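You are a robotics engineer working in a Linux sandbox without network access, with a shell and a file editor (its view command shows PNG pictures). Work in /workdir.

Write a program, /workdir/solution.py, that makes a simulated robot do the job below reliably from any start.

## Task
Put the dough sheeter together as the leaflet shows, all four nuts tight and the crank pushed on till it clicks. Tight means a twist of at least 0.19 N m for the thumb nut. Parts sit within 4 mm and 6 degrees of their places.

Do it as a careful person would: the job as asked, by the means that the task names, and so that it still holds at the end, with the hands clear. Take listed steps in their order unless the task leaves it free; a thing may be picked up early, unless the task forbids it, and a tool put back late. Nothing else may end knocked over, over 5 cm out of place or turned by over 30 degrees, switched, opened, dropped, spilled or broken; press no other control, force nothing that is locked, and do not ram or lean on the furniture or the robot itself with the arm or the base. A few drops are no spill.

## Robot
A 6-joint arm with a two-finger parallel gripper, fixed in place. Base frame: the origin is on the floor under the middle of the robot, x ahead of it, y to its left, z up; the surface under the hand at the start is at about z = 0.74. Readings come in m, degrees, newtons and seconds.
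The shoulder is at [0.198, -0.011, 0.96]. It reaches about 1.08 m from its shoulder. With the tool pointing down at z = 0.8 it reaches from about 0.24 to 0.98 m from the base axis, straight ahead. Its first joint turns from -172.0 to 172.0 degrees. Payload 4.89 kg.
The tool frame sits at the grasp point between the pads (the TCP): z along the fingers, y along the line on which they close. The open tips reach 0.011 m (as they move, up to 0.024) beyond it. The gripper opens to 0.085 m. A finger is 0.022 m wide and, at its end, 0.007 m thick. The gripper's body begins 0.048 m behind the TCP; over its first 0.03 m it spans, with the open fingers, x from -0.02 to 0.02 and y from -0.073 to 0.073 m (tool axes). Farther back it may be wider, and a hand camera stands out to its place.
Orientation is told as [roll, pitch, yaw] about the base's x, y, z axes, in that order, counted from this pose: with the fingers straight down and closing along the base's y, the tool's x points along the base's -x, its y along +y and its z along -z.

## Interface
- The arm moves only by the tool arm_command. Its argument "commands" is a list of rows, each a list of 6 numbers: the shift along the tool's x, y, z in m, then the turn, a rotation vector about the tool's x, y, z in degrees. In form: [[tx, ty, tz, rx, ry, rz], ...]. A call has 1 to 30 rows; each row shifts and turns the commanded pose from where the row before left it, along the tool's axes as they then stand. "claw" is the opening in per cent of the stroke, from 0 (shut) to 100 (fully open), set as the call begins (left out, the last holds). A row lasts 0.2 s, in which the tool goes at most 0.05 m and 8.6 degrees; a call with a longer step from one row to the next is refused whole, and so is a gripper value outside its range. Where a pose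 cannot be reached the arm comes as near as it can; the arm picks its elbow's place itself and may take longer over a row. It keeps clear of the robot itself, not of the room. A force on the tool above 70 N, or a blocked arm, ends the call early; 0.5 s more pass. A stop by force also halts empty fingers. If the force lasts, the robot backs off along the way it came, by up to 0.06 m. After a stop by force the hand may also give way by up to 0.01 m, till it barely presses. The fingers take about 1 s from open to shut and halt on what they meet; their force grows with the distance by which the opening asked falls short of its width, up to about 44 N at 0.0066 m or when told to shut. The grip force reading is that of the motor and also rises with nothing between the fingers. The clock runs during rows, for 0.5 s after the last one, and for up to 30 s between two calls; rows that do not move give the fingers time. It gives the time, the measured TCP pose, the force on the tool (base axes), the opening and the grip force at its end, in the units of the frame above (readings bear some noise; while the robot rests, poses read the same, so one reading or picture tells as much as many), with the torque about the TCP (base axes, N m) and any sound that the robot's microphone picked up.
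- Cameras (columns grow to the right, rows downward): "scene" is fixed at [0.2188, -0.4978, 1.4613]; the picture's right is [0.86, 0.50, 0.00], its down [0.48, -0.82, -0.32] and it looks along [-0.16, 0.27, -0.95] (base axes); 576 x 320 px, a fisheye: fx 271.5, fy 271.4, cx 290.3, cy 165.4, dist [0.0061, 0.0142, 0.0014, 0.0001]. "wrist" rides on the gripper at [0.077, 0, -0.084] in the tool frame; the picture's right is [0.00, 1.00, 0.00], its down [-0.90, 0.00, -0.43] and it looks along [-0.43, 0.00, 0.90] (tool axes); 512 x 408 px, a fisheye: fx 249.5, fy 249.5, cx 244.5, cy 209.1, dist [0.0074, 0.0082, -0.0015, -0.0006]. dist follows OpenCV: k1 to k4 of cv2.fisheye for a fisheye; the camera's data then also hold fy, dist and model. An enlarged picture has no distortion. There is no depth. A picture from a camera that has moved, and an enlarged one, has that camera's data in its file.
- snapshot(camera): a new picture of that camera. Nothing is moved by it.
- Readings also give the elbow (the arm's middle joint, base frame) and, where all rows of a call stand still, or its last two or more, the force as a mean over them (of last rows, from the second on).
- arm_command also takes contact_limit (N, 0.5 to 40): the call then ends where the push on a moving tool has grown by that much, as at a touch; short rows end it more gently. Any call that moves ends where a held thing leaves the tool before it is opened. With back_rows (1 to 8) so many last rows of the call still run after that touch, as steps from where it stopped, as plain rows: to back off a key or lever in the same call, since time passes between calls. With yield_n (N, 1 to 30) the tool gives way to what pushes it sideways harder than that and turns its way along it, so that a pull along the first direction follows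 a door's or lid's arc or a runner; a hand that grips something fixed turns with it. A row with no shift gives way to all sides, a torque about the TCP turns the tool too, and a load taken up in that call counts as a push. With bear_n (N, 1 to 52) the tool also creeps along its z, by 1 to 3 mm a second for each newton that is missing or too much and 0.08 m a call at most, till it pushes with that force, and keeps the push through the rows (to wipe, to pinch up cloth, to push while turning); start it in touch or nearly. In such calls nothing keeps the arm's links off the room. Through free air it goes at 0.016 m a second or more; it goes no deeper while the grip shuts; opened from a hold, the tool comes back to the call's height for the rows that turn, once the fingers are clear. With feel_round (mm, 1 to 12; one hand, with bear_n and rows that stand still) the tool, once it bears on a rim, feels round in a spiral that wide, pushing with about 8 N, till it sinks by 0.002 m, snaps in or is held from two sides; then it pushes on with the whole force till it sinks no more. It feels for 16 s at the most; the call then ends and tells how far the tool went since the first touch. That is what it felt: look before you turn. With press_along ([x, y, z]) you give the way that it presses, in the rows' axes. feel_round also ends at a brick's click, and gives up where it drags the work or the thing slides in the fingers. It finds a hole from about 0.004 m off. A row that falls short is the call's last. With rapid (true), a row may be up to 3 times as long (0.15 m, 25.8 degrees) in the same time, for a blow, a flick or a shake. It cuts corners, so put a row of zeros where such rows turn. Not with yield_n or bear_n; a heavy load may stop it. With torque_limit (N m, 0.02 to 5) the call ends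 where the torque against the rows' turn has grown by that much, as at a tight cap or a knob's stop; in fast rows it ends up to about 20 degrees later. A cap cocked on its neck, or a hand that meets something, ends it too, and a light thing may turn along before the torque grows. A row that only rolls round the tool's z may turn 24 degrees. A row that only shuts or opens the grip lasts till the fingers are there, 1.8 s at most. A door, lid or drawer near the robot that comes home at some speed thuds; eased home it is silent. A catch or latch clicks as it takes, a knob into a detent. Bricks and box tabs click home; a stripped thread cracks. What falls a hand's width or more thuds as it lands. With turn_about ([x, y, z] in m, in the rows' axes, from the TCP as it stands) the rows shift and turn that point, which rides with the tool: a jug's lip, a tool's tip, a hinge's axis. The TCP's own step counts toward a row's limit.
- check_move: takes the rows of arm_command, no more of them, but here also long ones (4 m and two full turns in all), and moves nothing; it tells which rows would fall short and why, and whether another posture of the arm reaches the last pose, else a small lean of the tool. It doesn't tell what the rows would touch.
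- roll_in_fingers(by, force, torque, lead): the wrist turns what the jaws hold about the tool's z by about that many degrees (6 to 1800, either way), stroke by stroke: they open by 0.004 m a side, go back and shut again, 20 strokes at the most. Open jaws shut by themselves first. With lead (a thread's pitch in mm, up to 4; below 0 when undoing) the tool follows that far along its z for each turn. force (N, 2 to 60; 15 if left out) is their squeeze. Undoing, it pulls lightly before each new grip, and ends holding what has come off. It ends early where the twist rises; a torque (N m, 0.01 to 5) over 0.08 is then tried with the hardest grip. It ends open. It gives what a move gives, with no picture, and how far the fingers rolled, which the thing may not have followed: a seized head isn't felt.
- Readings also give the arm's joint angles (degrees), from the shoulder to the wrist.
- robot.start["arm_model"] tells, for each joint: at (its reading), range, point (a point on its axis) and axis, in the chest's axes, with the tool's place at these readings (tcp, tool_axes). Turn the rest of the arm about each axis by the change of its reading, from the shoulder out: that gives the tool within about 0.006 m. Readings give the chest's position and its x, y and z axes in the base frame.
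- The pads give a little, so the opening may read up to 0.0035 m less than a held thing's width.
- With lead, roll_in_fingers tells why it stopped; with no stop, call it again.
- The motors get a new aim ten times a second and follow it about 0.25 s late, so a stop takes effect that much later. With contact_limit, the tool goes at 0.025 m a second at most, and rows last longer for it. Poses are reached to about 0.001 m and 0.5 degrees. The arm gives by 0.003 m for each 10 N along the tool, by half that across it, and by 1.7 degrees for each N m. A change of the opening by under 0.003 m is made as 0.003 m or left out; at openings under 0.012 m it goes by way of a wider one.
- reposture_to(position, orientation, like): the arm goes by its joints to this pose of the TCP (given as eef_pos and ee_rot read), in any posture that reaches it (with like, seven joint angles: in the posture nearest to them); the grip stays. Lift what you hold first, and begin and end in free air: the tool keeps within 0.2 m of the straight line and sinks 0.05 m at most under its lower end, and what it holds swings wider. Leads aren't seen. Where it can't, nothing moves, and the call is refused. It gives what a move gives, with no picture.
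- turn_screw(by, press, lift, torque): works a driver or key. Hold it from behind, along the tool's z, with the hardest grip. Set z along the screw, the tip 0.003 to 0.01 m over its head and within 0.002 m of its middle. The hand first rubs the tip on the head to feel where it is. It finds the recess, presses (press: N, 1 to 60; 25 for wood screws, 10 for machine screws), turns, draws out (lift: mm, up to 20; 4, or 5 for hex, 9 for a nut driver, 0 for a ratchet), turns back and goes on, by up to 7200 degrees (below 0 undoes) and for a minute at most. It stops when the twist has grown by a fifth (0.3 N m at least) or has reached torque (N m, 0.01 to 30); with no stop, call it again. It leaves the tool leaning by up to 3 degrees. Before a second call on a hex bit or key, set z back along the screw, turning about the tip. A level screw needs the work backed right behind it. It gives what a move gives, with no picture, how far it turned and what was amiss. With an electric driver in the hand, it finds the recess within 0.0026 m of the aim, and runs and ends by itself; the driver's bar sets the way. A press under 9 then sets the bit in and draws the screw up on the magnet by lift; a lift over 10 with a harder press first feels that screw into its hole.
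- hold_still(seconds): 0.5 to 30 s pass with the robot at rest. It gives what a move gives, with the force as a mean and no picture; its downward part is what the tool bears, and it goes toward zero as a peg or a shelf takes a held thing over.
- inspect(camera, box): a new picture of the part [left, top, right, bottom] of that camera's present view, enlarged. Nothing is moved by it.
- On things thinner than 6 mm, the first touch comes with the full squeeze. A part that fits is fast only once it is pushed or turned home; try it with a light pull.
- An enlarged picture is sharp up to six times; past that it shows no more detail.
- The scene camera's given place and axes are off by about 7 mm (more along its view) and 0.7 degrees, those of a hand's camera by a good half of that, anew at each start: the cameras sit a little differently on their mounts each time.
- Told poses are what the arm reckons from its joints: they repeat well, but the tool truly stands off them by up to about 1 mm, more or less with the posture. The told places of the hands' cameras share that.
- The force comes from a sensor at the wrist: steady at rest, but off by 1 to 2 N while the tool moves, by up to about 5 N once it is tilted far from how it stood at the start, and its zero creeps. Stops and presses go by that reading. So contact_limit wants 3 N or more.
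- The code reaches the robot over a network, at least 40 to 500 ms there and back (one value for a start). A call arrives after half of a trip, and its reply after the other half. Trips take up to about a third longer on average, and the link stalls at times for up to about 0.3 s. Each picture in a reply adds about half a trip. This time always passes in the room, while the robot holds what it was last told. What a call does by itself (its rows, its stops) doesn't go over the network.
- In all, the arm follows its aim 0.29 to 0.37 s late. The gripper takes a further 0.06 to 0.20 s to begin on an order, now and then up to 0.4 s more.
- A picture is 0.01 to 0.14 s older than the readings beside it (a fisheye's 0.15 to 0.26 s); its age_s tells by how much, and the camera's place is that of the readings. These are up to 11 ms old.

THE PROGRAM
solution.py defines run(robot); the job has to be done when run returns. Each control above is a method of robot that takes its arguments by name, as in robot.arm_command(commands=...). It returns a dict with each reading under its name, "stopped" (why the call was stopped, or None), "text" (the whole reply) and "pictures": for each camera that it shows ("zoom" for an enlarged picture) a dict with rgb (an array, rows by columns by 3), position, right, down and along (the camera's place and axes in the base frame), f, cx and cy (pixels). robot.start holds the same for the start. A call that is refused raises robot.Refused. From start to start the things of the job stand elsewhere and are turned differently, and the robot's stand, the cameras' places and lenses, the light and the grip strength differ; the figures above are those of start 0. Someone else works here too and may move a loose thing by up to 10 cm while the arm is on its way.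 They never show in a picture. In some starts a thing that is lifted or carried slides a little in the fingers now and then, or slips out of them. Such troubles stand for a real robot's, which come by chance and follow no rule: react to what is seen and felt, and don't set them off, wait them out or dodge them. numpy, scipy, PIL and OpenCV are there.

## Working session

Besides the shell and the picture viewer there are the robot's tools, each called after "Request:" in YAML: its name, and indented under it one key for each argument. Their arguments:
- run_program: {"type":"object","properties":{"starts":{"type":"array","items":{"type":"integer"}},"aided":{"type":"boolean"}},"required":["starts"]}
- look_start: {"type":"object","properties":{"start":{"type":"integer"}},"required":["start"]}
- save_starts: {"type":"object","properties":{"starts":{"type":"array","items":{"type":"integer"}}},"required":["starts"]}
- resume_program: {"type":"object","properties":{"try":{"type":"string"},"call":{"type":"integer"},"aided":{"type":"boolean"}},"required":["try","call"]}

Start 0 reads:
time_s: 0.0
eef_pos: [0.1601, -0.435, 1.0309]
ee_rot: [-0.1, 0.0, -0.1]
wrist_force: [0.0, 0.0, 0.0]
moment: [0.0, 0.0, 0.0]
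width: 0.0852
grasp_force: 0.0
joint angles: [-94.5, -6.9, 0.0, 113.1, 106.3, 90.0, -94.4]
elbow: [0.071, 0.051, 1.382]
chest position: [-0.0002, 0.0001, 0.9601]
chest axes: [[1.0, 0.0, 0.0], [0.0, 1.0, 0.0], [0.0, 0.0, 1.0]]
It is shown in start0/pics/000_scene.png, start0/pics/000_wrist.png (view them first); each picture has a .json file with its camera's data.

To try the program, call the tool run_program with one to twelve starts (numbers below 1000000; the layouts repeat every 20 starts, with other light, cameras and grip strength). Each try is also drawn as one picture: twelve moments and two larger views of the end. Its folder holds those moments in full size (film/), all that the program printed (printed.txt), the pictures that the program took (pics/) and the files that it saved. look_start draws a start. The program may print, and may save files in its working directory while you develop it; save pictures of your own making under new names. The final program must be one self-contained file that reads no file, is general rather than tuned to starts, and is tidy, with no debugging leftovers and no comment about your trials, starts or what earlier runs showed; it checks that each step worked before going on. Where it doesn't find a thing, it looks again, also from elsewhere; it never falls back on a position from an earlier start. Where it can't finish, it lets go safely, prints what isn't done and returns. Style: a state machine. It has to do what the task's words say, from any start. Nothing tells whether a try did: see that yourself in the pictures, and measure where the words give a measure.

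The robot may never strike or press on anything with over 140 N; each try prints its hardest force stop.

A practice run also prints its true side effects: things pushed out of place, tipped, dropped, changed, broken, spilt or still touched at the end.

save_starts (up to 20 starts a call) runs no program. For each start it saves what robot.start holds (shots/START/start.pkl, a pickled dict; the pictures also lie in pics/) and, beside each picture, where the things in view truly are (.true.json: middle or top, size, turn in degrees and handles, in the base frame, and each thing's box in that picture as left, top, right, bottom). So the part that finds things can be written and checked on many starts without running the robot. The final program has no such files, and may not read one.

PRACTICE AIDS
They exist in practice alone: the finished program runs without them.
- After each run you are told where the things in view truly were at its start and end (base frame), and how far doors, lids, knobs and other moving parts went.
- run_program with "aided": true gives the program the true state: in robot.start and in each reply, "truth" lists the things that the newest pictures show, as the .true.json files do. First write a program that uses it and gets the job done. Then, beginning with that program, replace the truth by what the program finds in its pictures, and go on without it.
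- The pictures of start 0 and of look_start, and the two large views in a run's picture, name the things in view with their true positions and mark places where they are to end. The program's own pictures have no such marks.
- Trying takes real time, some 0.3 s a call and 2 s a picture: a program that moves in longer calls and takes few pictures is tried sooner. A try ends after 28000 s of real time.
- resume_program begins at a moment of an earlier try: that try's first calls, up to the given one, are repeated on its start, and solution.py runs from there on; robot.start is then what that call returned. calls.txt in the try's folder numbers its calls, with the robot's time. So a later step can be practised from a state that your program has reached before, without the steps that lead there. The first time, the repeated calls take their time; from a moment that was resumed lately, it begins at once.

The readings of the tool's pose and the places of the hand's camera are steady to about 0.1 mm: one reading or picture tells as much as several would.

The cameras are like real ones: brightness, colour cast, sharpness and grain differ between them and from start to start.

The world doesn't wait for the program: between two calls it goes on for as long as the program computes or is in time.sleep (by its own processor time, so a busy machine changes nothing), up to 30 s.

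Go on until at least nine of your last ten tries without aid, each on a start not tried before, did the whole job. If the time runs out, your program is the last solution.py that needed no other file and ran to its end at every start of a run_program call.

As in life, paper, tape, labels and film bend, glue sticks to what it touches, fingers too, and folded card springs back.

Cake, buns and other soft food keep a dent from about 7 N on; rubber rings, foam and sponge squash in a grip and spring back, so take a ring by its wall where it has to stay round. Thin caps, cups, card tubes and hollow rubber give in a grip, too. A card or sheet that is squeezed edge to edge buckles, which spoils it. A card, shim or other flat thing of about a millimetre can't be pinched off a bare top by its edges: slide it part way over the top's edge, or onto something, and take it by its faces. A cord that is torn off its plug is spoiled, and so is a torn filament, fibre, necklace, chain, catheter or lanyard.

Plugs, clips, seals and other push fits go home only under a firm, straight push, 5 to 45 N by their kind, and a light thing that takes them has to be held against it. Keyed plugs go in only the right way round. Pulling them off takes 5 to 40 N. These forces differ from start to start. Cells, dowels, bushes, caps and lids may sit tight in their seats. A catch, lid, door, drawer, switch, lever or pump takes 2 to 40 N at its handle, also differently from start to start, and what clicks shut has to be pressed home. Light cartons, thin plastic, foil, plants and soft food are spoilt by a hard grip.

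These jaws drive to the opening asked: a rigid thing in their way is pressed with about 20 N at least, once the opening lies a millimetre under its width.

```bash
cd /workdir && ls -laR . | head -50 && cat start0/pics/*.json; nproc; free -g; python3 -c "import cv2, scipy, numpy, sys; print(cv2.__version__, scipy.__version__, numpy.__version__, sys.version)"
```

```text
.:
total 16
drwxr-xr-x  4 agent agent 4096 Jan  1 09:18 .
drwxr-xr-x 22 root  root  4096 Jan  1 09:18 ..
drwxr-xr-x  2 agent agent 4096 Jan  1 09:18 pics
drwxr-xr-x  3 agent agent 4096 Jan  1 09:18 start0

./pics:
total 8
drwxr-xr-x 2 agent agent 4096 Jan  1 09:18 .
drwxr-xr-x 4 agent agent 4096 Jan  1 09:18 ..

./start0:
total 12
drwxr-xr-x 3 agent agent 4096 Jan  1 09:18 .
drwxr-xr-x 4 agent agent 4096 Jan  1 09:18 ..
drwxr-xr-x 2 agent agent 4096 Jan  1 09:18 pics

./start0/pics:
total 600
drwxr-xr-x 2 agent agent   4096 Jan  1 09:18 .
drwxr-xr-x 3 agent agent   4096 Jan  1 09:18 ..
-rw-r--r-- 1 agent agent    271 Jan  1  1970 000_scene.json
-rw-r--r-- 1 agent agent 297098 Jan  1  1970 000_scene.png
-rw-r--r-- 1 agent agent    270 Jan  1  1970 000_wrist.json
-rw-r--r-- 1 agent agent 298215 Jan  1  1970 000_wrist.png
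{"position": [0.2188, -0.4978, 1.4613], "right": [0.8639, 0.5037, 0.0], "down": [0.478, -0.8198, -0.3152], "along": [-0.1588, 0.2723, -0.949], "f": 271.5, "cx": 290.3, "cy": 165.4, "fy": 271.4, "dist": [0.0061, 0.0142, 0.0014, 0.0001], "model": "fisheye", "age_s": 0.175}{"position": [0.0833, -0.435, 1.1154], "right": [0.0019, 1.0, -0.0028], "down": [0.9028, -0.0006, 0.43], "along": [0.43, -0.0033, -0.9028], "f": 249.5, "cx": 244.5, "cy": 209.1, "fy": 249.5, "dist": [0.0074, 0.0082, -0.0015, -0.0006], "model": "fisheye", "age_s": 0.203}2
               total        used        free      shared  buff/cache   available
Mem:               3           0           3           0           0           3
Swap:              0           0           0
4.12.0 1.16.1 2.3.5 3.13.15 (main, Aug  5 2026, 12:25:43) [GCC 15.3.0]
```

View /workdir/start0/pics/000_scene.png

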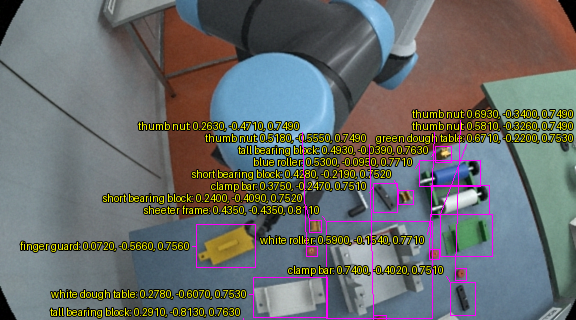

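View /workdir/start0/pics/000_wrist.png

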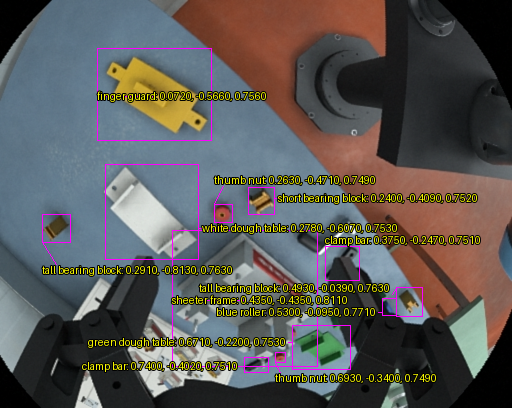

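Request:
save_starts:
  starts: [0,1,2,3,4,5,6,7,8,9,10,11,12,13,14,15,16,17,18,19]

```text
shots/0: start.pkl, pics/000_scene.true.json, pics/000_wrist.true.json
shots/1: start.pkl, pics/000_scene.true.json, pics/000_wrist.true.json
shots/2: start.pkl, pics/000_scene.true.json, pics/000_wrist.true.json
shots/3: start.pkl, pics/000_scene.true.json, pics/000_wrist.true.json
shots/4: start.pkl, pics/000_scene.true.json, pics/000_wrist.true.json
shots/5: start.pkl, pics/000_scene.true.json, pics/000_wrist.true.json
shots/6: start.pkl, pics/000_scene.true.json, pics/000_wrist.true.json
shots/7: start.pkl, pics/000_scene.true.json, pics/000_wrist.true.json
shots/8: start.pkl, pics/000_scene.true.json, pics/000_wrist.true.json
shots/9: start.pkl, pics/000_scene.true.json, pics/000_wrist.true.json
shots/10: start.pkl, pics/000_scene.true.json, pics/000_wrist.true.json
shots/11: start.pkl, pics/000_scene.true.json, pics/000_wrist.true.json
shots/12: start.pkl, pics/000_scene.true.json, pics/000_wrist.true.json
shots/13: start.pkl, pics/000_scene.true.json, pics/000_wrist.true.json
shots/14: start.pkl, pics/000_scene.true.json, pics/000_wrist.true.json
shots/15: start.pkl, pics/000_scene.true.json, pics/000_wrist.true.json
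shots/16: start.pkl, pics/000_scene.true.json, pics/000_wrist.true.json
shots/17: start.pkl, pics/000_scene.true.json, pics/000_wrist.true.json
shots/18: start.pkl, pics/000_scene.true.json, pics/000_wrist.true.json
shots/19: start.pkl, pics/000_scene.true.json, pics/000_wrist.true.json
```

Request:
look_start:
  start: 1

```text
time_s: 0.0
eef_pos: [0.2244, -0.5479, 1.1095]
ee_rot: [0.0, 0.0, 0.1]
wrist_force: [0.0, 0.0, 0.0]
moment: [0.0, 0.0, 0.0]
width: 0.0852
grasp_force: 0.1
joint angles: [-86.8, 8.8, 0.0, 85.3, 94.2, 90.0, -86.9]
elbow: [0.0711, -0.0652, 1.3798]
chest position: [-0.0, 0.0, 0.9601]
chest axes: [[1.0, 0.0, 0.0], [0.0, 1.0, 0.0], [0.0, 0.0, 1.0]]
pictures: runs/002_start1/pics/000_scene.png, runs/002_start1/pics/000_wrist.png
```

```bash
cd /workdir && ls -R shots/0 runs; cat shots/0/pics/000_scene.true.json | python3 -m json.tool | head -150; python3 -c "
import pickle
d=pickle.load(open('shots/0/start.pkl','rb'))
for k,v in d.items():
    if k!='pictures': print(k,':',v)
    else:
        for c,p in v.items(): print(c,{a:(b if a!='rgb' else b.shape) for a,b in p.items()})
"
```

```text
runs:
002_start1

runs/002_start1:
pics

runs/002_start1/pics:
000_scene.json
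000_scene.png
000_wrist.json
000_wrist.png

shots/0:
pics
start.pkl

shots/0/pics:
000_scene.json
000_scene.png
000_scene.true.json
000_wrist.json
000_wrist.png
000_wrist.true.json
{
    "time_s": 0.0,
    "things": [
        {
            "name": "sheeter frame",
            "centre": [
                0.435,
                -0.435,
                0.811
            ],
            "size": [
                0.2,
                0.188,
                0.142
            ],
            "yaw": -135.0,
            "tilt": 0,
            "foot_top_z": [
                0.74,
                0.882
            ],
            "box": [
                326,
                221,
                432,
                318
            ]
        },
        {
            "name": "short bearing block",
            "centre": [
                0.428,
                -0.219,
                0.752
            ],
            "size": [
                0.028,
                0.028,
                0.024
            ],
            "yaw": -39.0,
            "tilt": 0,
            "foot_top_z": [
                0.74,
                0.764
            ],
            "box": [
                398,
                190,
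                413,
                204
            ]
        },
        {
            "name": "tall bearing block",
            "centre": [
                0.493,
                -0.039,
                0.763
            ],
            "size": [
                0.028,
                0.028,
                0.047
            ],
            "yaw": -130.0,
            "tilt": 0,
            "foot_top_z": [
                0.74,
                0.787
            ],
            "box": [
                435,
                146,
                451,
                162
            ]
        },
        {
            "name": "clamp bar",
            "centre": [
                0.74,
                -0.402,
                0.751
            ],
            "size": [
                0.02,
                0.08,
                0.023
            ],
            "yaw": 49.0,
            "tilt": 0,
            "foot_top_z": [
                0.74,
                0.763
            ],
            "box": [
                450,
                282,
                475,
                315
            ]
        },
        {
            "name": "short bearing block",
            "centre": [
                0.24,
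                -0.409,
                0.752
            ],
            "size": [
                0.028,
                0.028,
                0.024
            ],
            "yaw": -55.0,
            "tilt": 0,
            "foot_top_z": [
                0.74,
                0.764
            ],
            "box": [
                309,
                220,
                321,
                232
            ]
        },
        {
            "name": "tall bearing block",
            "centre": [
                0.291,
                -0.813,
                0.763
            ],
            "size": [
                0.028,
                0.028,
                0.047
            ],
            "yaw": 27.0,
            "tilt": 0,
            "foot_top_z": [
                0.74,
                0.787
            ],
            "box": [
                247,
                358,
                263,
stopped : None
text : time_s: 0.0
eef_pos: [0.1601, -0.435, 1.0309]
ee_rot: [-0.1, 0.0, -0.1]
wrist_force: [0.0, 0.0, 0.0]
moment: [0.0, 0.0, 0.0]
width: 0.0852
grasp_force: 0.0
joint angles: [-94.5, -6.9, 0.0, 113.1, 106.3, 90.0, -94.4]
elbow: [0.071, 0.051, 1.382]
chest position: [-0.0002, 0.0001, 0.9601]
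chest axes: [[1.0, 0.0, 0.0], [0.0, 1.0, 0.0], [0.0, 0.0, 1.0]]
time_s : 0.0
eef_pos : [0.1601, -0.435, 1.0309]
ee_rot : [-0.1, 0.0, -0.1]
wrist_force : [0.0, 0.0, 0.0]
moment : [0.0, 0.0, 0.0]
width : 0.0852
grasp_force : 0.0
joint angles : [-94.5, -6.9, 0.0, 113.1, 106.3, 90.0, -94.4]
elbow : [0.071, 0.051, 1.382]
chest position : [-0.0002, 0.0001, 0.9601]
chest axes : [[1.0, 0.0, 0.0], [0.0, 1.0, 0.0], [0.0, 0.0, 1.0]]
scene {'position': array([ 0.2188, -0.4978,  1.4613]), 'right': array([0.8639, 0.5037, 0.    ]), 'down': array([ 0.478 , -0.8198, -0.3152]), 'along': array([-0.1588,  0.2723, -0.949 ]), 'f': 271.5, 'cx': 290.3, 'cy': 165.4, 'fy': 271.4, 'dist': array([0.0061, 0.0142, 0.0014, 0.0001]), 'model': 'fisheye', 'age_s': 0.175, 'rgb': (320, 576, 3)}
wrist {'position': array([ 0.0833, -0.435 ,  1.1154]), 'right': array([ 0.0019,  1.    , -0.0028]), 'down': array([ 9.028e-01, -6.000e-04,  4.300e-01]), 'along': array([ 0.43  , -0.0033, -0.9028]), 'f': 249.5, 'cx': 244.5, 'cy': 209.1, 'fy': 249.5, 'dist': array([ 0.0074,  0.0082, -0.0015, -0.0006]), 'model': 'fisheye', 'age_s': 0.203, 'rgb': (408, 512, 3)}
arm_model : {'at': [-94.53, -6.92, 0.0, 113.08, 106.25, 89.97, -94.44], 'range': [[-170.0, 170.0], [-95.0, 112.0], [0.0, 0.0], [2.0, 164.0], [-66.0, 273.0], [-170.0, 170.0], [-175.0, 175.0]], 'point': [[0.06, 0.0, 0.0], [0.1976, -0.0109, 0.0], [0.1976, -0.0109, 0.0], [0.071, 0.0505, 0.4219], [0.0413, -0.3248, 0.3128], [0.1679, -0.3349, 0.3128], [0.16, -0.4347, 0.213]], 'axis': [[0.0, 0.0, 1.0], [0.9969, -0.079, 0.0], [0.0, 0.0, 0.0], [0.9969, -0.079, 0.0], [-0.9969, 0.079, 0.0], [0.079, 0.9969, -0.0017], [0.0004, -0.0018, -1.0]], 'slides': [False, False, False, False, False, False, False], 'tcp': [0.1601, -0.435, 0.071], 'tool_axes': [[-1.0, 0.0015, -0.0004], [0.0015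, 1.0, -0.0018], [0.0004, -0.0018, -1.0]]}
```

View /workdir/runs/002_start1/pics/000_scene.png

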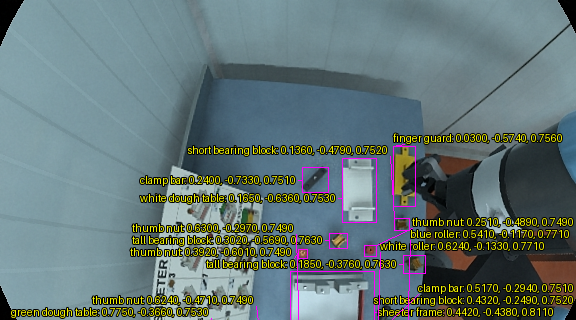

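View /workdir/runs/002_start1/pics/000_wrist.png

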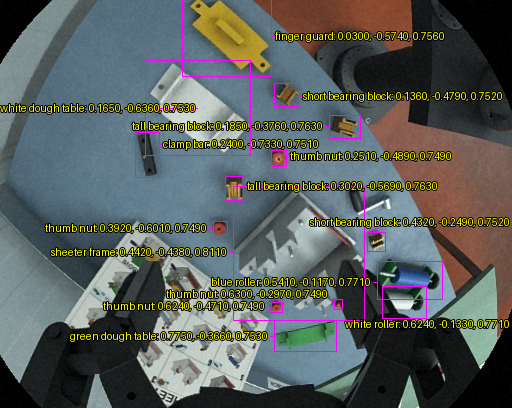

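```bash
cd /workdir && python3 -c "
import json,pickle
for s in range(20):
    seen={}
    for c in ['scene','wrist']:
        d=json.load(open(f'shots/{s}/pics/000_{c}.true.json'))
        for t in d['things']:
            seen[(t['name'],tuple(t['centre']))]=t
        if s==0: print([k for k in d])
    p=pickle.load(open(f'shots/{s}/start.pkl','rb'))
    print('---',s,p['eef_pos'],p['ee_rot'],p['chest position'],p['arm_model']['point'][1], p['pictures']['scene']['position'])
    if s<4:
      for k in sorted(seen):
        t=seen[k]; print('  ',{a:b for a,b in t.items() if a!='box'})
    else:
      for k in sorted(seen):
        t=seen[k]
        if 'frame' in k[0]: print('  ',{a:b for a,b in t.items() if a!='box'})
"
```

```text
['time_s', 'things']
['time_s', 'things']
--- 0 [0.1601, -0.435, 1.0309] [-0.1, 0.0, -0.1] [-0.0002, 0.0001, 0.9601] [0.1976, -0.0109, 0.0] [ 0.2188 -0.4978  1.4613]
   {'name': 'blue roller', 'centre': [0.53, -0.095, 0.771], 'size': [0.046, 0.046, 0.22], 'yaw': -49.0, 'tilt': 90, 'foot_top_z': [0.745, 0.797]}
   {'name': 'clamp bar', 'centre': [0.375, -0.247, 0.751], 'size': [0.02, 0.08, 0.023], 'yaw': 63.0, 'tilt': 0, 'foot_top_z': [0.74, 0.763]}
   {'name': 'clamp bar', 'centre': [0.74, -0.402, 0.751], 'size': [0.02, 0.08, 0.023], 'yaw': 49.0, 'tilt': 0, 'foot_top_z': [0.74, 0.763]}
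   {'name': 'finger guard', 'centre': [0.072, -0.566, 0.756], 'size': [0.176, 0.064, 0.032], 'yaw': 55.0, 'tilt': 0, 'foot_top_z': [0.74, 0.772]}
   {'name': 'green dough table', 'centre': [0.671, -0.22, 0.753], 'size': [0.176, 0.084, 0.026], 'yaw': 39.0, 'tilt': 0, 'foot_top_z': [0.74, 0.766]}
   {'name': 'sheeter frame', 'centre': [0.435, -0.435, 0.811], 'size': [0.2, 0.188, 0.142], 'yaw': -135.0, 'tilt': 0, 'foot_top_z': [0.74, 0.882]}
   {'name': 'short bearing block', 'centre': [0.24, -0.409, 0.752], 'size': [0.028, 0.028, 0.024], 'yaw': -55.0, 'tilt': 0, 'foot_top_z': [0.74, 0.764]}
   {'name': 'short bearing block', 'centre': [0.428, -0.219, 0.752], 'size': [0.028, 0.028, 0.024], 'yaw': -39.0, 'tilt': 0, 'foot_top_z': [0.74, 0.764]}
   {'name': 'tall bearing block', 'centre': [0.291, -0.813, 0.763], 'size': [0.028, 0.028, 0.047], 'yaw': 27.0, 'tilt': 0, 'foot_top_z': [0.74, 0.787]}
   {'name': 'tall bearing block', 'centre': [0.493, -0.039, 0.763], 'size': [0.028, 0.028, 0.047], 'yaw': -130.0, 'tilt': 0, 'foot_top_z': [0.74, 0.787]}
   {'name': 'thumb nut', 'centre': [0.263, -0.471, 0.749], 'size': [0.026, 0.026, 0.018], 'yaw': 44.0, 'tilt': 0, 'foot_top_z': [0.74, 0.758]}
   {'name': 'thumb nut', 'centre': [0.518, -0.555, 0.749], 'size': [0.026, 0.026, 0.018], 'yaw': -140.0, 'tilt': 0, 'foot_top_z': [0.74, 0.758]}
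   {'name': 'thumb nut', 'centre': [0.581, -0.326, 0.749], 'size': [0.026, 0.026, 0.018], 'yaw': -2.0, 'tilt': 0, 'foot_top_z': [0.74, 0.758]}
   {'name': 'thumb nut', 'centre': [0.693, -0.34, 0.749], 'size': [0.026, 0.026, 0.018], 'yaw': -17.0, 'tilt': 0, 'foot_top_z': [0.74, 0.758]}
   {'name': 'white dough table', 'centre': [0.278, -0.607, 0.753], 'size': [0.176, 0.084, 0.026], 'yaw': -141.0, 'tilt': 0, 'foot_top_z': [0.74, 0.766]}
   {'name': 'white roller', 'centre': [0.59, -0.154, 0.771], 'size': [0.046, 0.046, 0.206], 'yaw': -49.0, 'tilt': 90, 'foot_top_z': [0.745, 0.797]}
--- 1 [0.2244, -0.5479, 1.1095] [0.0, 0.0, 0.1] [-0.0, 0.0, 0.9601] [0.1978, 0.0076, 0.0] [ 0.3986 -0.6517  1.4601]
   {'name': 'blue roller', 'centre': [0.541, -0.117, 0.771], 'size': [0.046, 0.046, 0.22], 'yaw': -15.0, 'tilt': 90, 'foot_top_z': [0.745, 0.797]}
   {'name': 'clamp bar', 'centre': [0.24, -0.733, 0.751], 'size': [0.02, 0.08, 0.023], 'yaw': 96.0, 'tilt': 0, 'foot_top_z': [0.74, 0.763]}
   {'name': 'clamp bar', 'centre': [0.517, -0.294, 0.751], 'size': [0.02, 0.08, 0.023], 'yaw': -122.0, 'tilt': 0, 'foot_top_z': [0.74, 0.763]}
   {'name': 'finger guard', 'centre': [0.03, -0.574, 0.756], 'size': [0.176, 0.064, 0.032], 'yaw': -136.0, 'tilt': 0, 'foot_top_z': [0.74, 0.772]}
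   {'name': 'green dough table', 'centre': [0.775, -0.366, 0.753], 'size': [0.176, 0.084, 0.026], 'yaw': -76.0, 'tilt': 0, 'foot_top_z': [0.74, 0.766]}
   {'name': 'sheeter frame', 'centre': [0.442, -0.438, 0.811], 'size': [0.2, 0.188, 0.142], 'yaw': -130.0, 'tilt': 0, 'foot_top_z': [0.74, 0.882]}
   {'name': 'short bearing block', 'centre': [0.136, -0.479, 0.752], 'size': [0.028, 0.028, 0.024], 'yaw': -35.0, 'tilt': 0, 'foot_top_z': [0.74, 0.764]}
   {'name': 'short bearing block', 'centre': [0.432, -0.249, 0.752], 'size': [0.028, 0.028, 0.024], 'yaw': 114.0, 'tilt': 0, 'foot_top_z': [0.74, 0.764]}
   {'name': 'tall bearing block', 'centre': [0.185, -0.376, 0.763], 'size': [0.028, 0.028, 0.047], 'yaw': 80.0, 'tilt': 0, 'foot_top_z': [0.74, 0.787]}
   {'name': 'tall bearing block', 'centre': [0.302, -0.569, 0.763], 'size': [0.028, 0.028, 0.047], 'yaw': -179.0, 'tilt': 0, 'foot_top_z': [0.74, 0.787]}
   {'name': 'thumb nut', 'centre': [0.251, -0.489, 0.749], 'size': [0.026, 0.026, 0.018], 'yaw': 141.0, 'tilt': 0, 'foot_top_z': [0.74, 0.758]}
   {'name': 'thumb nut', 'centre': [0.392, -0.601, 0.749], 'size': [0.026, 0.026, 0.018], 'yaw': 75.0, 'tilt': 0, 'foot_top_z': [0.74, 0.758]}
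   {'name': 'thumb nut', 'centre': [0.624, -0.471, 0.749], 'size': [0.026, 0.026, 0.018], 'yaw': 102.0, 'tilt': 0, 'foot_top_z': [0.74, 0.758]}
   {'name': 'thumb nut', 'centre': [0.63, -0.297, 0.749], 'size': [0.026, 0.026, 0.018], 'yaw': -64.0, 'tilt': 0, 'foot_top_z': [0.74, 0.758]}
   {'name': 'white dough table', 'centre': [0.165, -0.636, 0.753], 'size': [0.176, 0.084, 0.026], 'yaw': -131.0, 'tilt': 0, 'foot_top_z': [0.74, 0.766]}
   {'name': 'white roller', 'centre': [0.624, -0.133, 0.771], 'size': [0.046, 0.046, 0.206], 'yaw': -15.0, 'tilt': 90, 'foot_top_z': [0.745, 0.797]}
--- 2 [0.4995, -0.2353, 1.085] [-0.1, 0.0, 0.1] [0.0001, 0.0001, 0.9601] [0.1553, 0.0998, 0.0] [ 0.2223 -0.6519  1.4614]
   {'name': 'blue roller', 'centre': [0.667, -0.136, 0.771], 'size': [0.046, 0.046, 0.22], 'yaw': -40.0, 'tilt': 90, 'foot_top_z': [0.745, 0.797]}
   {'name': 'clamp bar', 'centre': [0.412, -0.881, 0.751], 'size': [0.02, 0.08, 0.023], 'yaw': -56.0, 'tilt': 0, 'foot_top_z': [0.74, 0.763]}
   {'name': 'clamp bar', 'centre': [0.704, -0.465, 0.751], 'size': [0.02, 0.08, 0.023], 'yaw': -139.0, 'tilt': 0, 'foot_top_z': [0.74, 0.763]}
   {'name': 'finger guard', 'centre': [0.13, -0.708, 0.756], 'size': [0.176, 0.064, 0.032], 'yaw': 55.0, 'tilt': 0, 'foot_top_z': [0.74, 0.772]}
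   {'name': 'green dough table', 'centre': [0.841, -0.258, 0.753], 'size': [0.176, 0.084, 0.026], 'yaw': 49.0, 'tilt': 0, 'foot_top_z': [0.74, 0.766]}
   {'name': 'sheeter frame', 'centre': [0.611, -0.574, 0.811], 'size': [0.2, 0.188, 0.142], 'yaw': -46.0, 'tilt': 0, 'foot_top_z': [0.74, 0.882]}
   {'name': 'short bearing block', 'centre': [0.227, -0.53, 0.752], 'size': [0.028, 0.028, 0.024], 'yaw': 161.0, 'tilt': 0, 'foot_top_z': [0.74, 0.764]}
   {'name': 'short bearing block', 'centre': [0.573, -0.329, 0.752], 'size': [0.028, 0.028, 0.024], 'yaw': -116.0, 'tilt': 0, 'foot_top_z': [0.74, 0.764]}
   {'name': 'tall bearing block', 'centre': [0.396, -0.511, 0.763], 'size': [0.028, 0.028, 0.047], 'yaw': -10.0, 'tilt': 0, 'foot_top_z': [0.74, 0.787]}
   {'name': 'tall bearing block', 'centre': [0.642, -0.401, 0.763], 'size': [0.028, 0.028, 0.047], 'yaw': -152.0, 'tilt': 0, 'foot_top_z': [0.74, 0.787]}
   {'name': 'thumb nut', 'centre': [0.341, -0.42, 0.749], 'size': [0.026, 0.026, 0.018], 'yaw': -66.0, 'tilt': 0, 'foot_top_z': [0.74, 0.758]}
   {'name': 'thumb nut', 'centre': [0.39, -0.6, 0.749], 'size': [0.026, 0.026, 0.018], 'yaw': 14.0, 'tilt': 0, 'foot_top_z': [0.74, 0.758]}
   {'name': 'thumb nut', 'centre': [0.418, -0.4, 0.749], 'size': [0.026, 0.026, 0.018], 'yaw': -139.0, 'tilt': 0, 'foot_top_z': [0.74, 0.758]}
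   {'name': 'thumb nut', 'centre': [0.738, -0.407, 0.749], 'size': [0.026, 0.026, 0.018], 'yaw': -155.0, 'tilt': 0, 'foot_top_z': [0.74, 0.758]}
   {'name': 'white dough table', 'centre': [0.296, -0.733, 0.753], 'size': [0.176, 0.084, 0.026], 'yaw': 53.0, 'tilt': 0, 'foot_top_z': [0.74, 0.766]}
   {'name': 'white roller', 'centre': [0.735, -0.186, 0.771], 'size': [0.046, 0.046, 0.206], 'yaw': -40.0, 'tilt': 90, 'foot_top_z': [0.745, 0.797]}
--- 3 [0.2302, -0.5684, 1.0367] [0.0, 0.0, 0.0] [0.0001, -0.0001, 0.96] [0.1977, 0.0087, 0.0] [ 0.3978 -0.646   1.4622]
   {'name': 'blue roller', 'centre': [0.638, -0.032, 0.771], 'size': [0.046, 0.046, 0.22], 'yaw': -46.0, 'tilt': 90, 'foot_top_z': [0.745, 0.797]}
   {'name': 'clamp bar', 'centre': [0.473, -0.671, 0.751], 'size': [0.02, 0.08, 0.023], 'yaw': -170.0, 'tilt': 0, 'foot_top_z': [0.74, 0.763]}
   {'name': 'clamp bar', 'centre': [0.686, -0.334, 0.751], 'size': [0.02, 0.08, 0.023], 'yaw': -166.0, 'tilt': 0, 'foot_top_z': [0.74, 0.763]}
   {'name': 'finger guard', 'centre': [0.161, -0.535, 0.756], 'size': [0.176, 0.064, 0.032], 'yaw': -150.0, 'tilt': 0, 'foot_top_z': [0.74, 0.772]}
   {'name': 'green dough table', 'centre': [0.899, -0.242, 0.753], 'size': [0.176, 0.084, 0.026], 'yaw': -60.0, 'tilt': 0, 'foot_top_z': [0.74, 0.766]}
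   {'name': 'sheeter frame', 'centre': [0.514, -0.413, 0.811], 'size': [0.2, 0.188, 0.142], 'yaw': -128.0, 'tilt': 0, 'foot_top_z': [0.74, 0.882]}
   {'name': 'short bearing block', 'centre': [0.221, -0.386, 0.752], 'size': [0.028, 0.028, 0.024], 'yaw': 139.0, 'tilt': 0, 'foot_top_z': [0.74, 0.764]}
   {'name': 'short bearing block', 'centre': [0.476, -0.226, 0.752], 'size': [0.028, 0.028, 0.024], 'yaw': -69.0, 'tilt': 0, 'foot_top_z': [0.74, 0.764]}
   {'name': 'tall bearing block', 'centre': [0.352, -0.501, 0.763], 'size': [0.028, 0.028, 0.047], 'yaw': 23.0, 'tilt': 0, 'foot_top_z': [0.74, 0.787]}
   {'name': 'tall bearing block', 'centre': [0.781, -0.362, 0.763], 'size': [0.028, 0.028, 0.047], 'yaw': -119.0, 'tilt': 0, 'foot_top_z': [0.74, 0.787]}
   {'name': 'thumb nut', 'centre': [0.569, -0.554, 0.749], 'size': [0.026, 0.026, 0.018], 'yaw': 37.0, 'tilt': 0, 'foot_top_z': [0.74, 0.758]}
   {'name': 'thumb nut', 'centre': [0.64, -0.542, 0.749], 'size': [0.026, 0.026, 0.018], 'yaw': -146.0, 'tilt': 0, 'foot_top_z': [0.74, 0.758]}
   {'name': 'thumb nut', 'centre': [0.733, -0.428, 0.749], 'size': [0.026, 0.026, 0.018], 'yaw': -133.0, 'tilt': 0, 'foot_top_z': [0.74, 0.758]}
   {'name': 'thumb nut', 'centre': [0.777, -0.287, 0.749], 'size': [0.026, 0.026, 0.018], 'yaw': -37.0, 'tilt': 0, 'foot_top_z': [0.74, 0.758]}
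   {'name': 'white dough table', 'centre': [0.257, -0.71, 0.753], 'size': [0.176, 0.084, 0.026], 'yaw': -68.0, 'tilt': 0, 'foot_top_z': [0.74, 0.766]}
   {'name': 'white roller', 'centre': [0.702, -0.087, 0.771], 'size': [0.046, 0.046, 0.206], 'yaw': -46.0, 'tilt': 90, 'foot_top_z': [0.745, 0.797]}
--- 4 [0.0551, -0.5333, 1.0396] [0.0, 0.0, 0.0] [0.0, -0.0, 0.9601] [0.1933, -0.0358, 0.0] [ 0.0572 -0.6483  1.3056]
   {'name': 'sheeter frame', 'centre': [0.498, -0.506, 0.811], 'size': [0.2, 0.188, 0.142], 'yaw': -77.0, 'tilt': 0, 'foot_top_z': [0.74, 0.882]}
--- 5 [0.2147, -0.5096, 1.1141] [0.0, 0.0, 0.0] [0.0001, 0.0, 0.96] [0.1979, 0.0056, 0.0] [ 0.4002 -0.501   1.4599]
   {'name': 'sheeter frame', 'centre': [0.463, -0.546, 0.811], 'size': [0.2, 0.188, 0.142], 'yaw': -139.0, 'tilt': 0, 'foot_top_z': [0.74, 0.882]}
--- 6 [0.0489, -0.5584, 1.0098] [0.0, 0.0, -0.1] [0.0, 0.0, 0.9599] [0.1933, -0.0357, 0.0] [ 0.0486 -0.6475  1.3014]
   {'name': 'sheeter frame', 'centre': [0.415, -0.449, 0.811], 'size': [0.2, 0.188, 0.142], 'yaw': -132.0, 'tilt': 0, 'foot_top_z': [0.74, 0.882]}
--- 7 [0.207, -0.4721, 1.0113] [-0.1, 0.1, -0.1] [-0.0, -0.0, 0.96] [0.1979, 0.0039, 0.0] [ 0.4023 -0.6478  1.3014]
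   {'name': 'sheeter frame', 'centre': [0.449, -0.462, 0.811], 'size': [0.2, 0.188, 0.142], 'yaw': -134.0, 'tilt': 0, 'foot_top_z': [0.74, 0.882]}
--- 8 [0.6228, -0.1567, 1.0192] [-0.1, -0.2, 0.0] [-0.0, -0.0, 0.9602] [0.1265, 0.1209, 0.0] [ 0.2238 -0.4968  1.3025]
   {'name': 'sheeter frame', 'centre': [0.612, -0.47, 0.811], 'size': [0.2, 0.188, 0.142], 'yaw': -135.0, 'tilt': 0, 'foot_top_z': [0.74, 0.882]}
--- 9 [0.2666, -0.5355, 1.1003] [-0.1, 0.0, 0.0] [-0.0, 0.0002, 0.9599] [0.1968, 0.0183, 0.0] [ 0.3999 -0.6497  1.2999]
   {'name': 'sheeter frame', 'centre': [0.47, -0.47, 0.811], 'size': [0.2, 0.188, 0.142], 'yaw': -135.0, 'tilt': 0, 'foot_top_z': [0.74, 0.882]}
--- 10 [0.5566, -0.0698, 1.074] [-0.1, -0.1, 0.0] [0.0001, 0.0002, 0.96] [0.1149, 0.1266, 0.0] [ 0.4035 -0.4968  1.3024]
   {'name': 'sheeter frame', 'centre': [0.518, -0.399, 0.811], 'size': [0.2, 0.188, 0.142], 'yaw': -135.0, 'tilt': 0, 'foot_top_z': [0.74, 0.882]}
--- 11 [0.3147, -0.4488, 1.0955] [0.0, 0.0, 0.0] [0.0, 0.0001, 0.96] [0.1936, 0.0346, 0.0] [ 0.0511 -0.6506  1.3009]
   {'name': 'sheeter frame', 'centre': [0.469, -0.569, 0.811], 'size': [0.2, 0.188, 0.142], 'yaw': -137.0, 'tilt': 0, 'foot_top_z': [0.74, 0.882]}
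--- 12 [0.3937, -0.2705, 1.0857] [-0.1, 0.0, 0.0] [-0.0001, 0.0001, 0.9598] [0.176, 0.0747, 0.0] [ 0.0519 -0.5041  1.3022]
   {'name': 'sheeter frame', 'centre': [0.383, -0.435, 0.811], 'size': [0.2, 0.188, 0.142], 'yaw': -135.0, 'tilt': 0, 'foot_top_z': [0.74, 0.882]}
--- 13 [0.2848, -0.5079, 1.0393] [0.0, 0.0, 0.0] [0.0, -0.0, 0.96] [0.1959, 0.0237, 0.0] [0.3948 0.4952 1.4649]
   {'name': 'sheeter frame', 'centre': [0.474, -0.382, 0.811], 'size': [0.2, 0.188, 0.142], 'yaw': -136.0, 'tilt': 0, 'foot_top_z': [0.74, 0.882]}
--- 14 [0.4454, -0.4278, 1.1097] [0.0, 0.0, 0.0] [0.0001, 0.0, 0.9602] [0.1812, 0.066, 0.0] [ 0.0493 -0.5015  1.301 ]
   {'name': 'sheeter frame', 'centre': [0.413, -0.465, 0.811], 'size': [0.2, 0.188, 0.142], 'yaw': 55.0, 'tilt': 0, 'foot_top_z': [0.74, 0.882]}
--- 15 [0.56, 0.0268, 1.0186] [0.0, 0.0, -0.1] [-0.0001, 0.0001, 0.9601] [0.0898, 0.1347, 0.0] [0.226  0.6486 1.4637]
   {'name': 'sheeter frame', 'centre': [0.638, -0.406, 0.811], 'size': [0.2, 0.188, 0.142], 'yaw': 45.0, 'tilt': 0, 'foot_top_z': [0.74, 0.882]}
--- 16 [0.5605, 0.0052, 1.1042] [0.0, 0.0, 0.0] [0.0001, -0.0001, 0.96] [0.0955, 0.1333, 0.0] [0.2262 0.4978 1.4641]
   {'name': 'sheeter frame', 'centre': [0.565, -0.405, 0.811], 'size': [0.2, 0.188, 0.142], 'yaw': -145.0, 'tilt': 0, 'foot_top_z': [0.74, 0.882]}
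--- 17 [0.6125, -0.0999, 1.0713] [0.0, 0.0, 0.0] [-0.0, -0.0001, 0.9601] [0.1162, 0.126, 0.0] [ 0.399  -0.6482  1.301 ]
   {'name': 'sheeter frame', 'centre': [0.588, -0.49, 0.811], 'size': [0.2, 0.188, 0.142], 'yaw': -148.0, 'tilt': 0, 'foot_top_z': [0.74, 0.882]}
--- 18 [0.6302, -0.0082, 1.0581] [0.0, 0.0, 0.0] [0.0001, 0.0, 0.96] [0.0944, 0.1336, 0.0] [0.226  0.498  1.4628]
   {'name': 'sheeter frame', 'centre': [0.47, -0.563, 0.811], 'size': [0.2, 0.188, 0.142], 'yaw': 144.0, 'tilt': 0, 'foot_top_z': [0.74, 0.882]}
--- 19 [0.2268, -0.5676, 1.0914] [0.0, 0.0, 0.0] [0.0002, -0.0001, 0.9599] [0.1978, 0.0079, 0.0] [ 0.4031 -0.651   1.3016]
   {'name': 'sheeter frame', 'centre': [0.434, -0.428, 0.811], 'size': [0.2, 0.188, 0.142], 'yaw': -133.0, 'tilt': 0, 'foot_top_z': [0.74, 0.882]}
```

```bash
cd /workdir && python3 -c "
import cv2,numpy as np
ims=[cv2.imread(f'shots/{s}/pics/000_wrist.png') for s in range(20)]
for k in range(2):
    a=ims[k*10:(k+1)*10]+[np.zeros_like(ims[0])]*2
    m=np.vstack([np.hstack(a[i*4:i*4+4]) for i in range(3)])
    cv2.imwrite(f'pics/wr{k}.png',m)
ims=[cv2.imread(f'shots/{s}/pics/000_scene.png') for s in range(20)]
m=np.vstack([np.hstack(ims[i*4:i*4+4]) for i in range(5)])
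cv2.imwrite('pics/sc.png',m)
"
```

```text
(no output)
```

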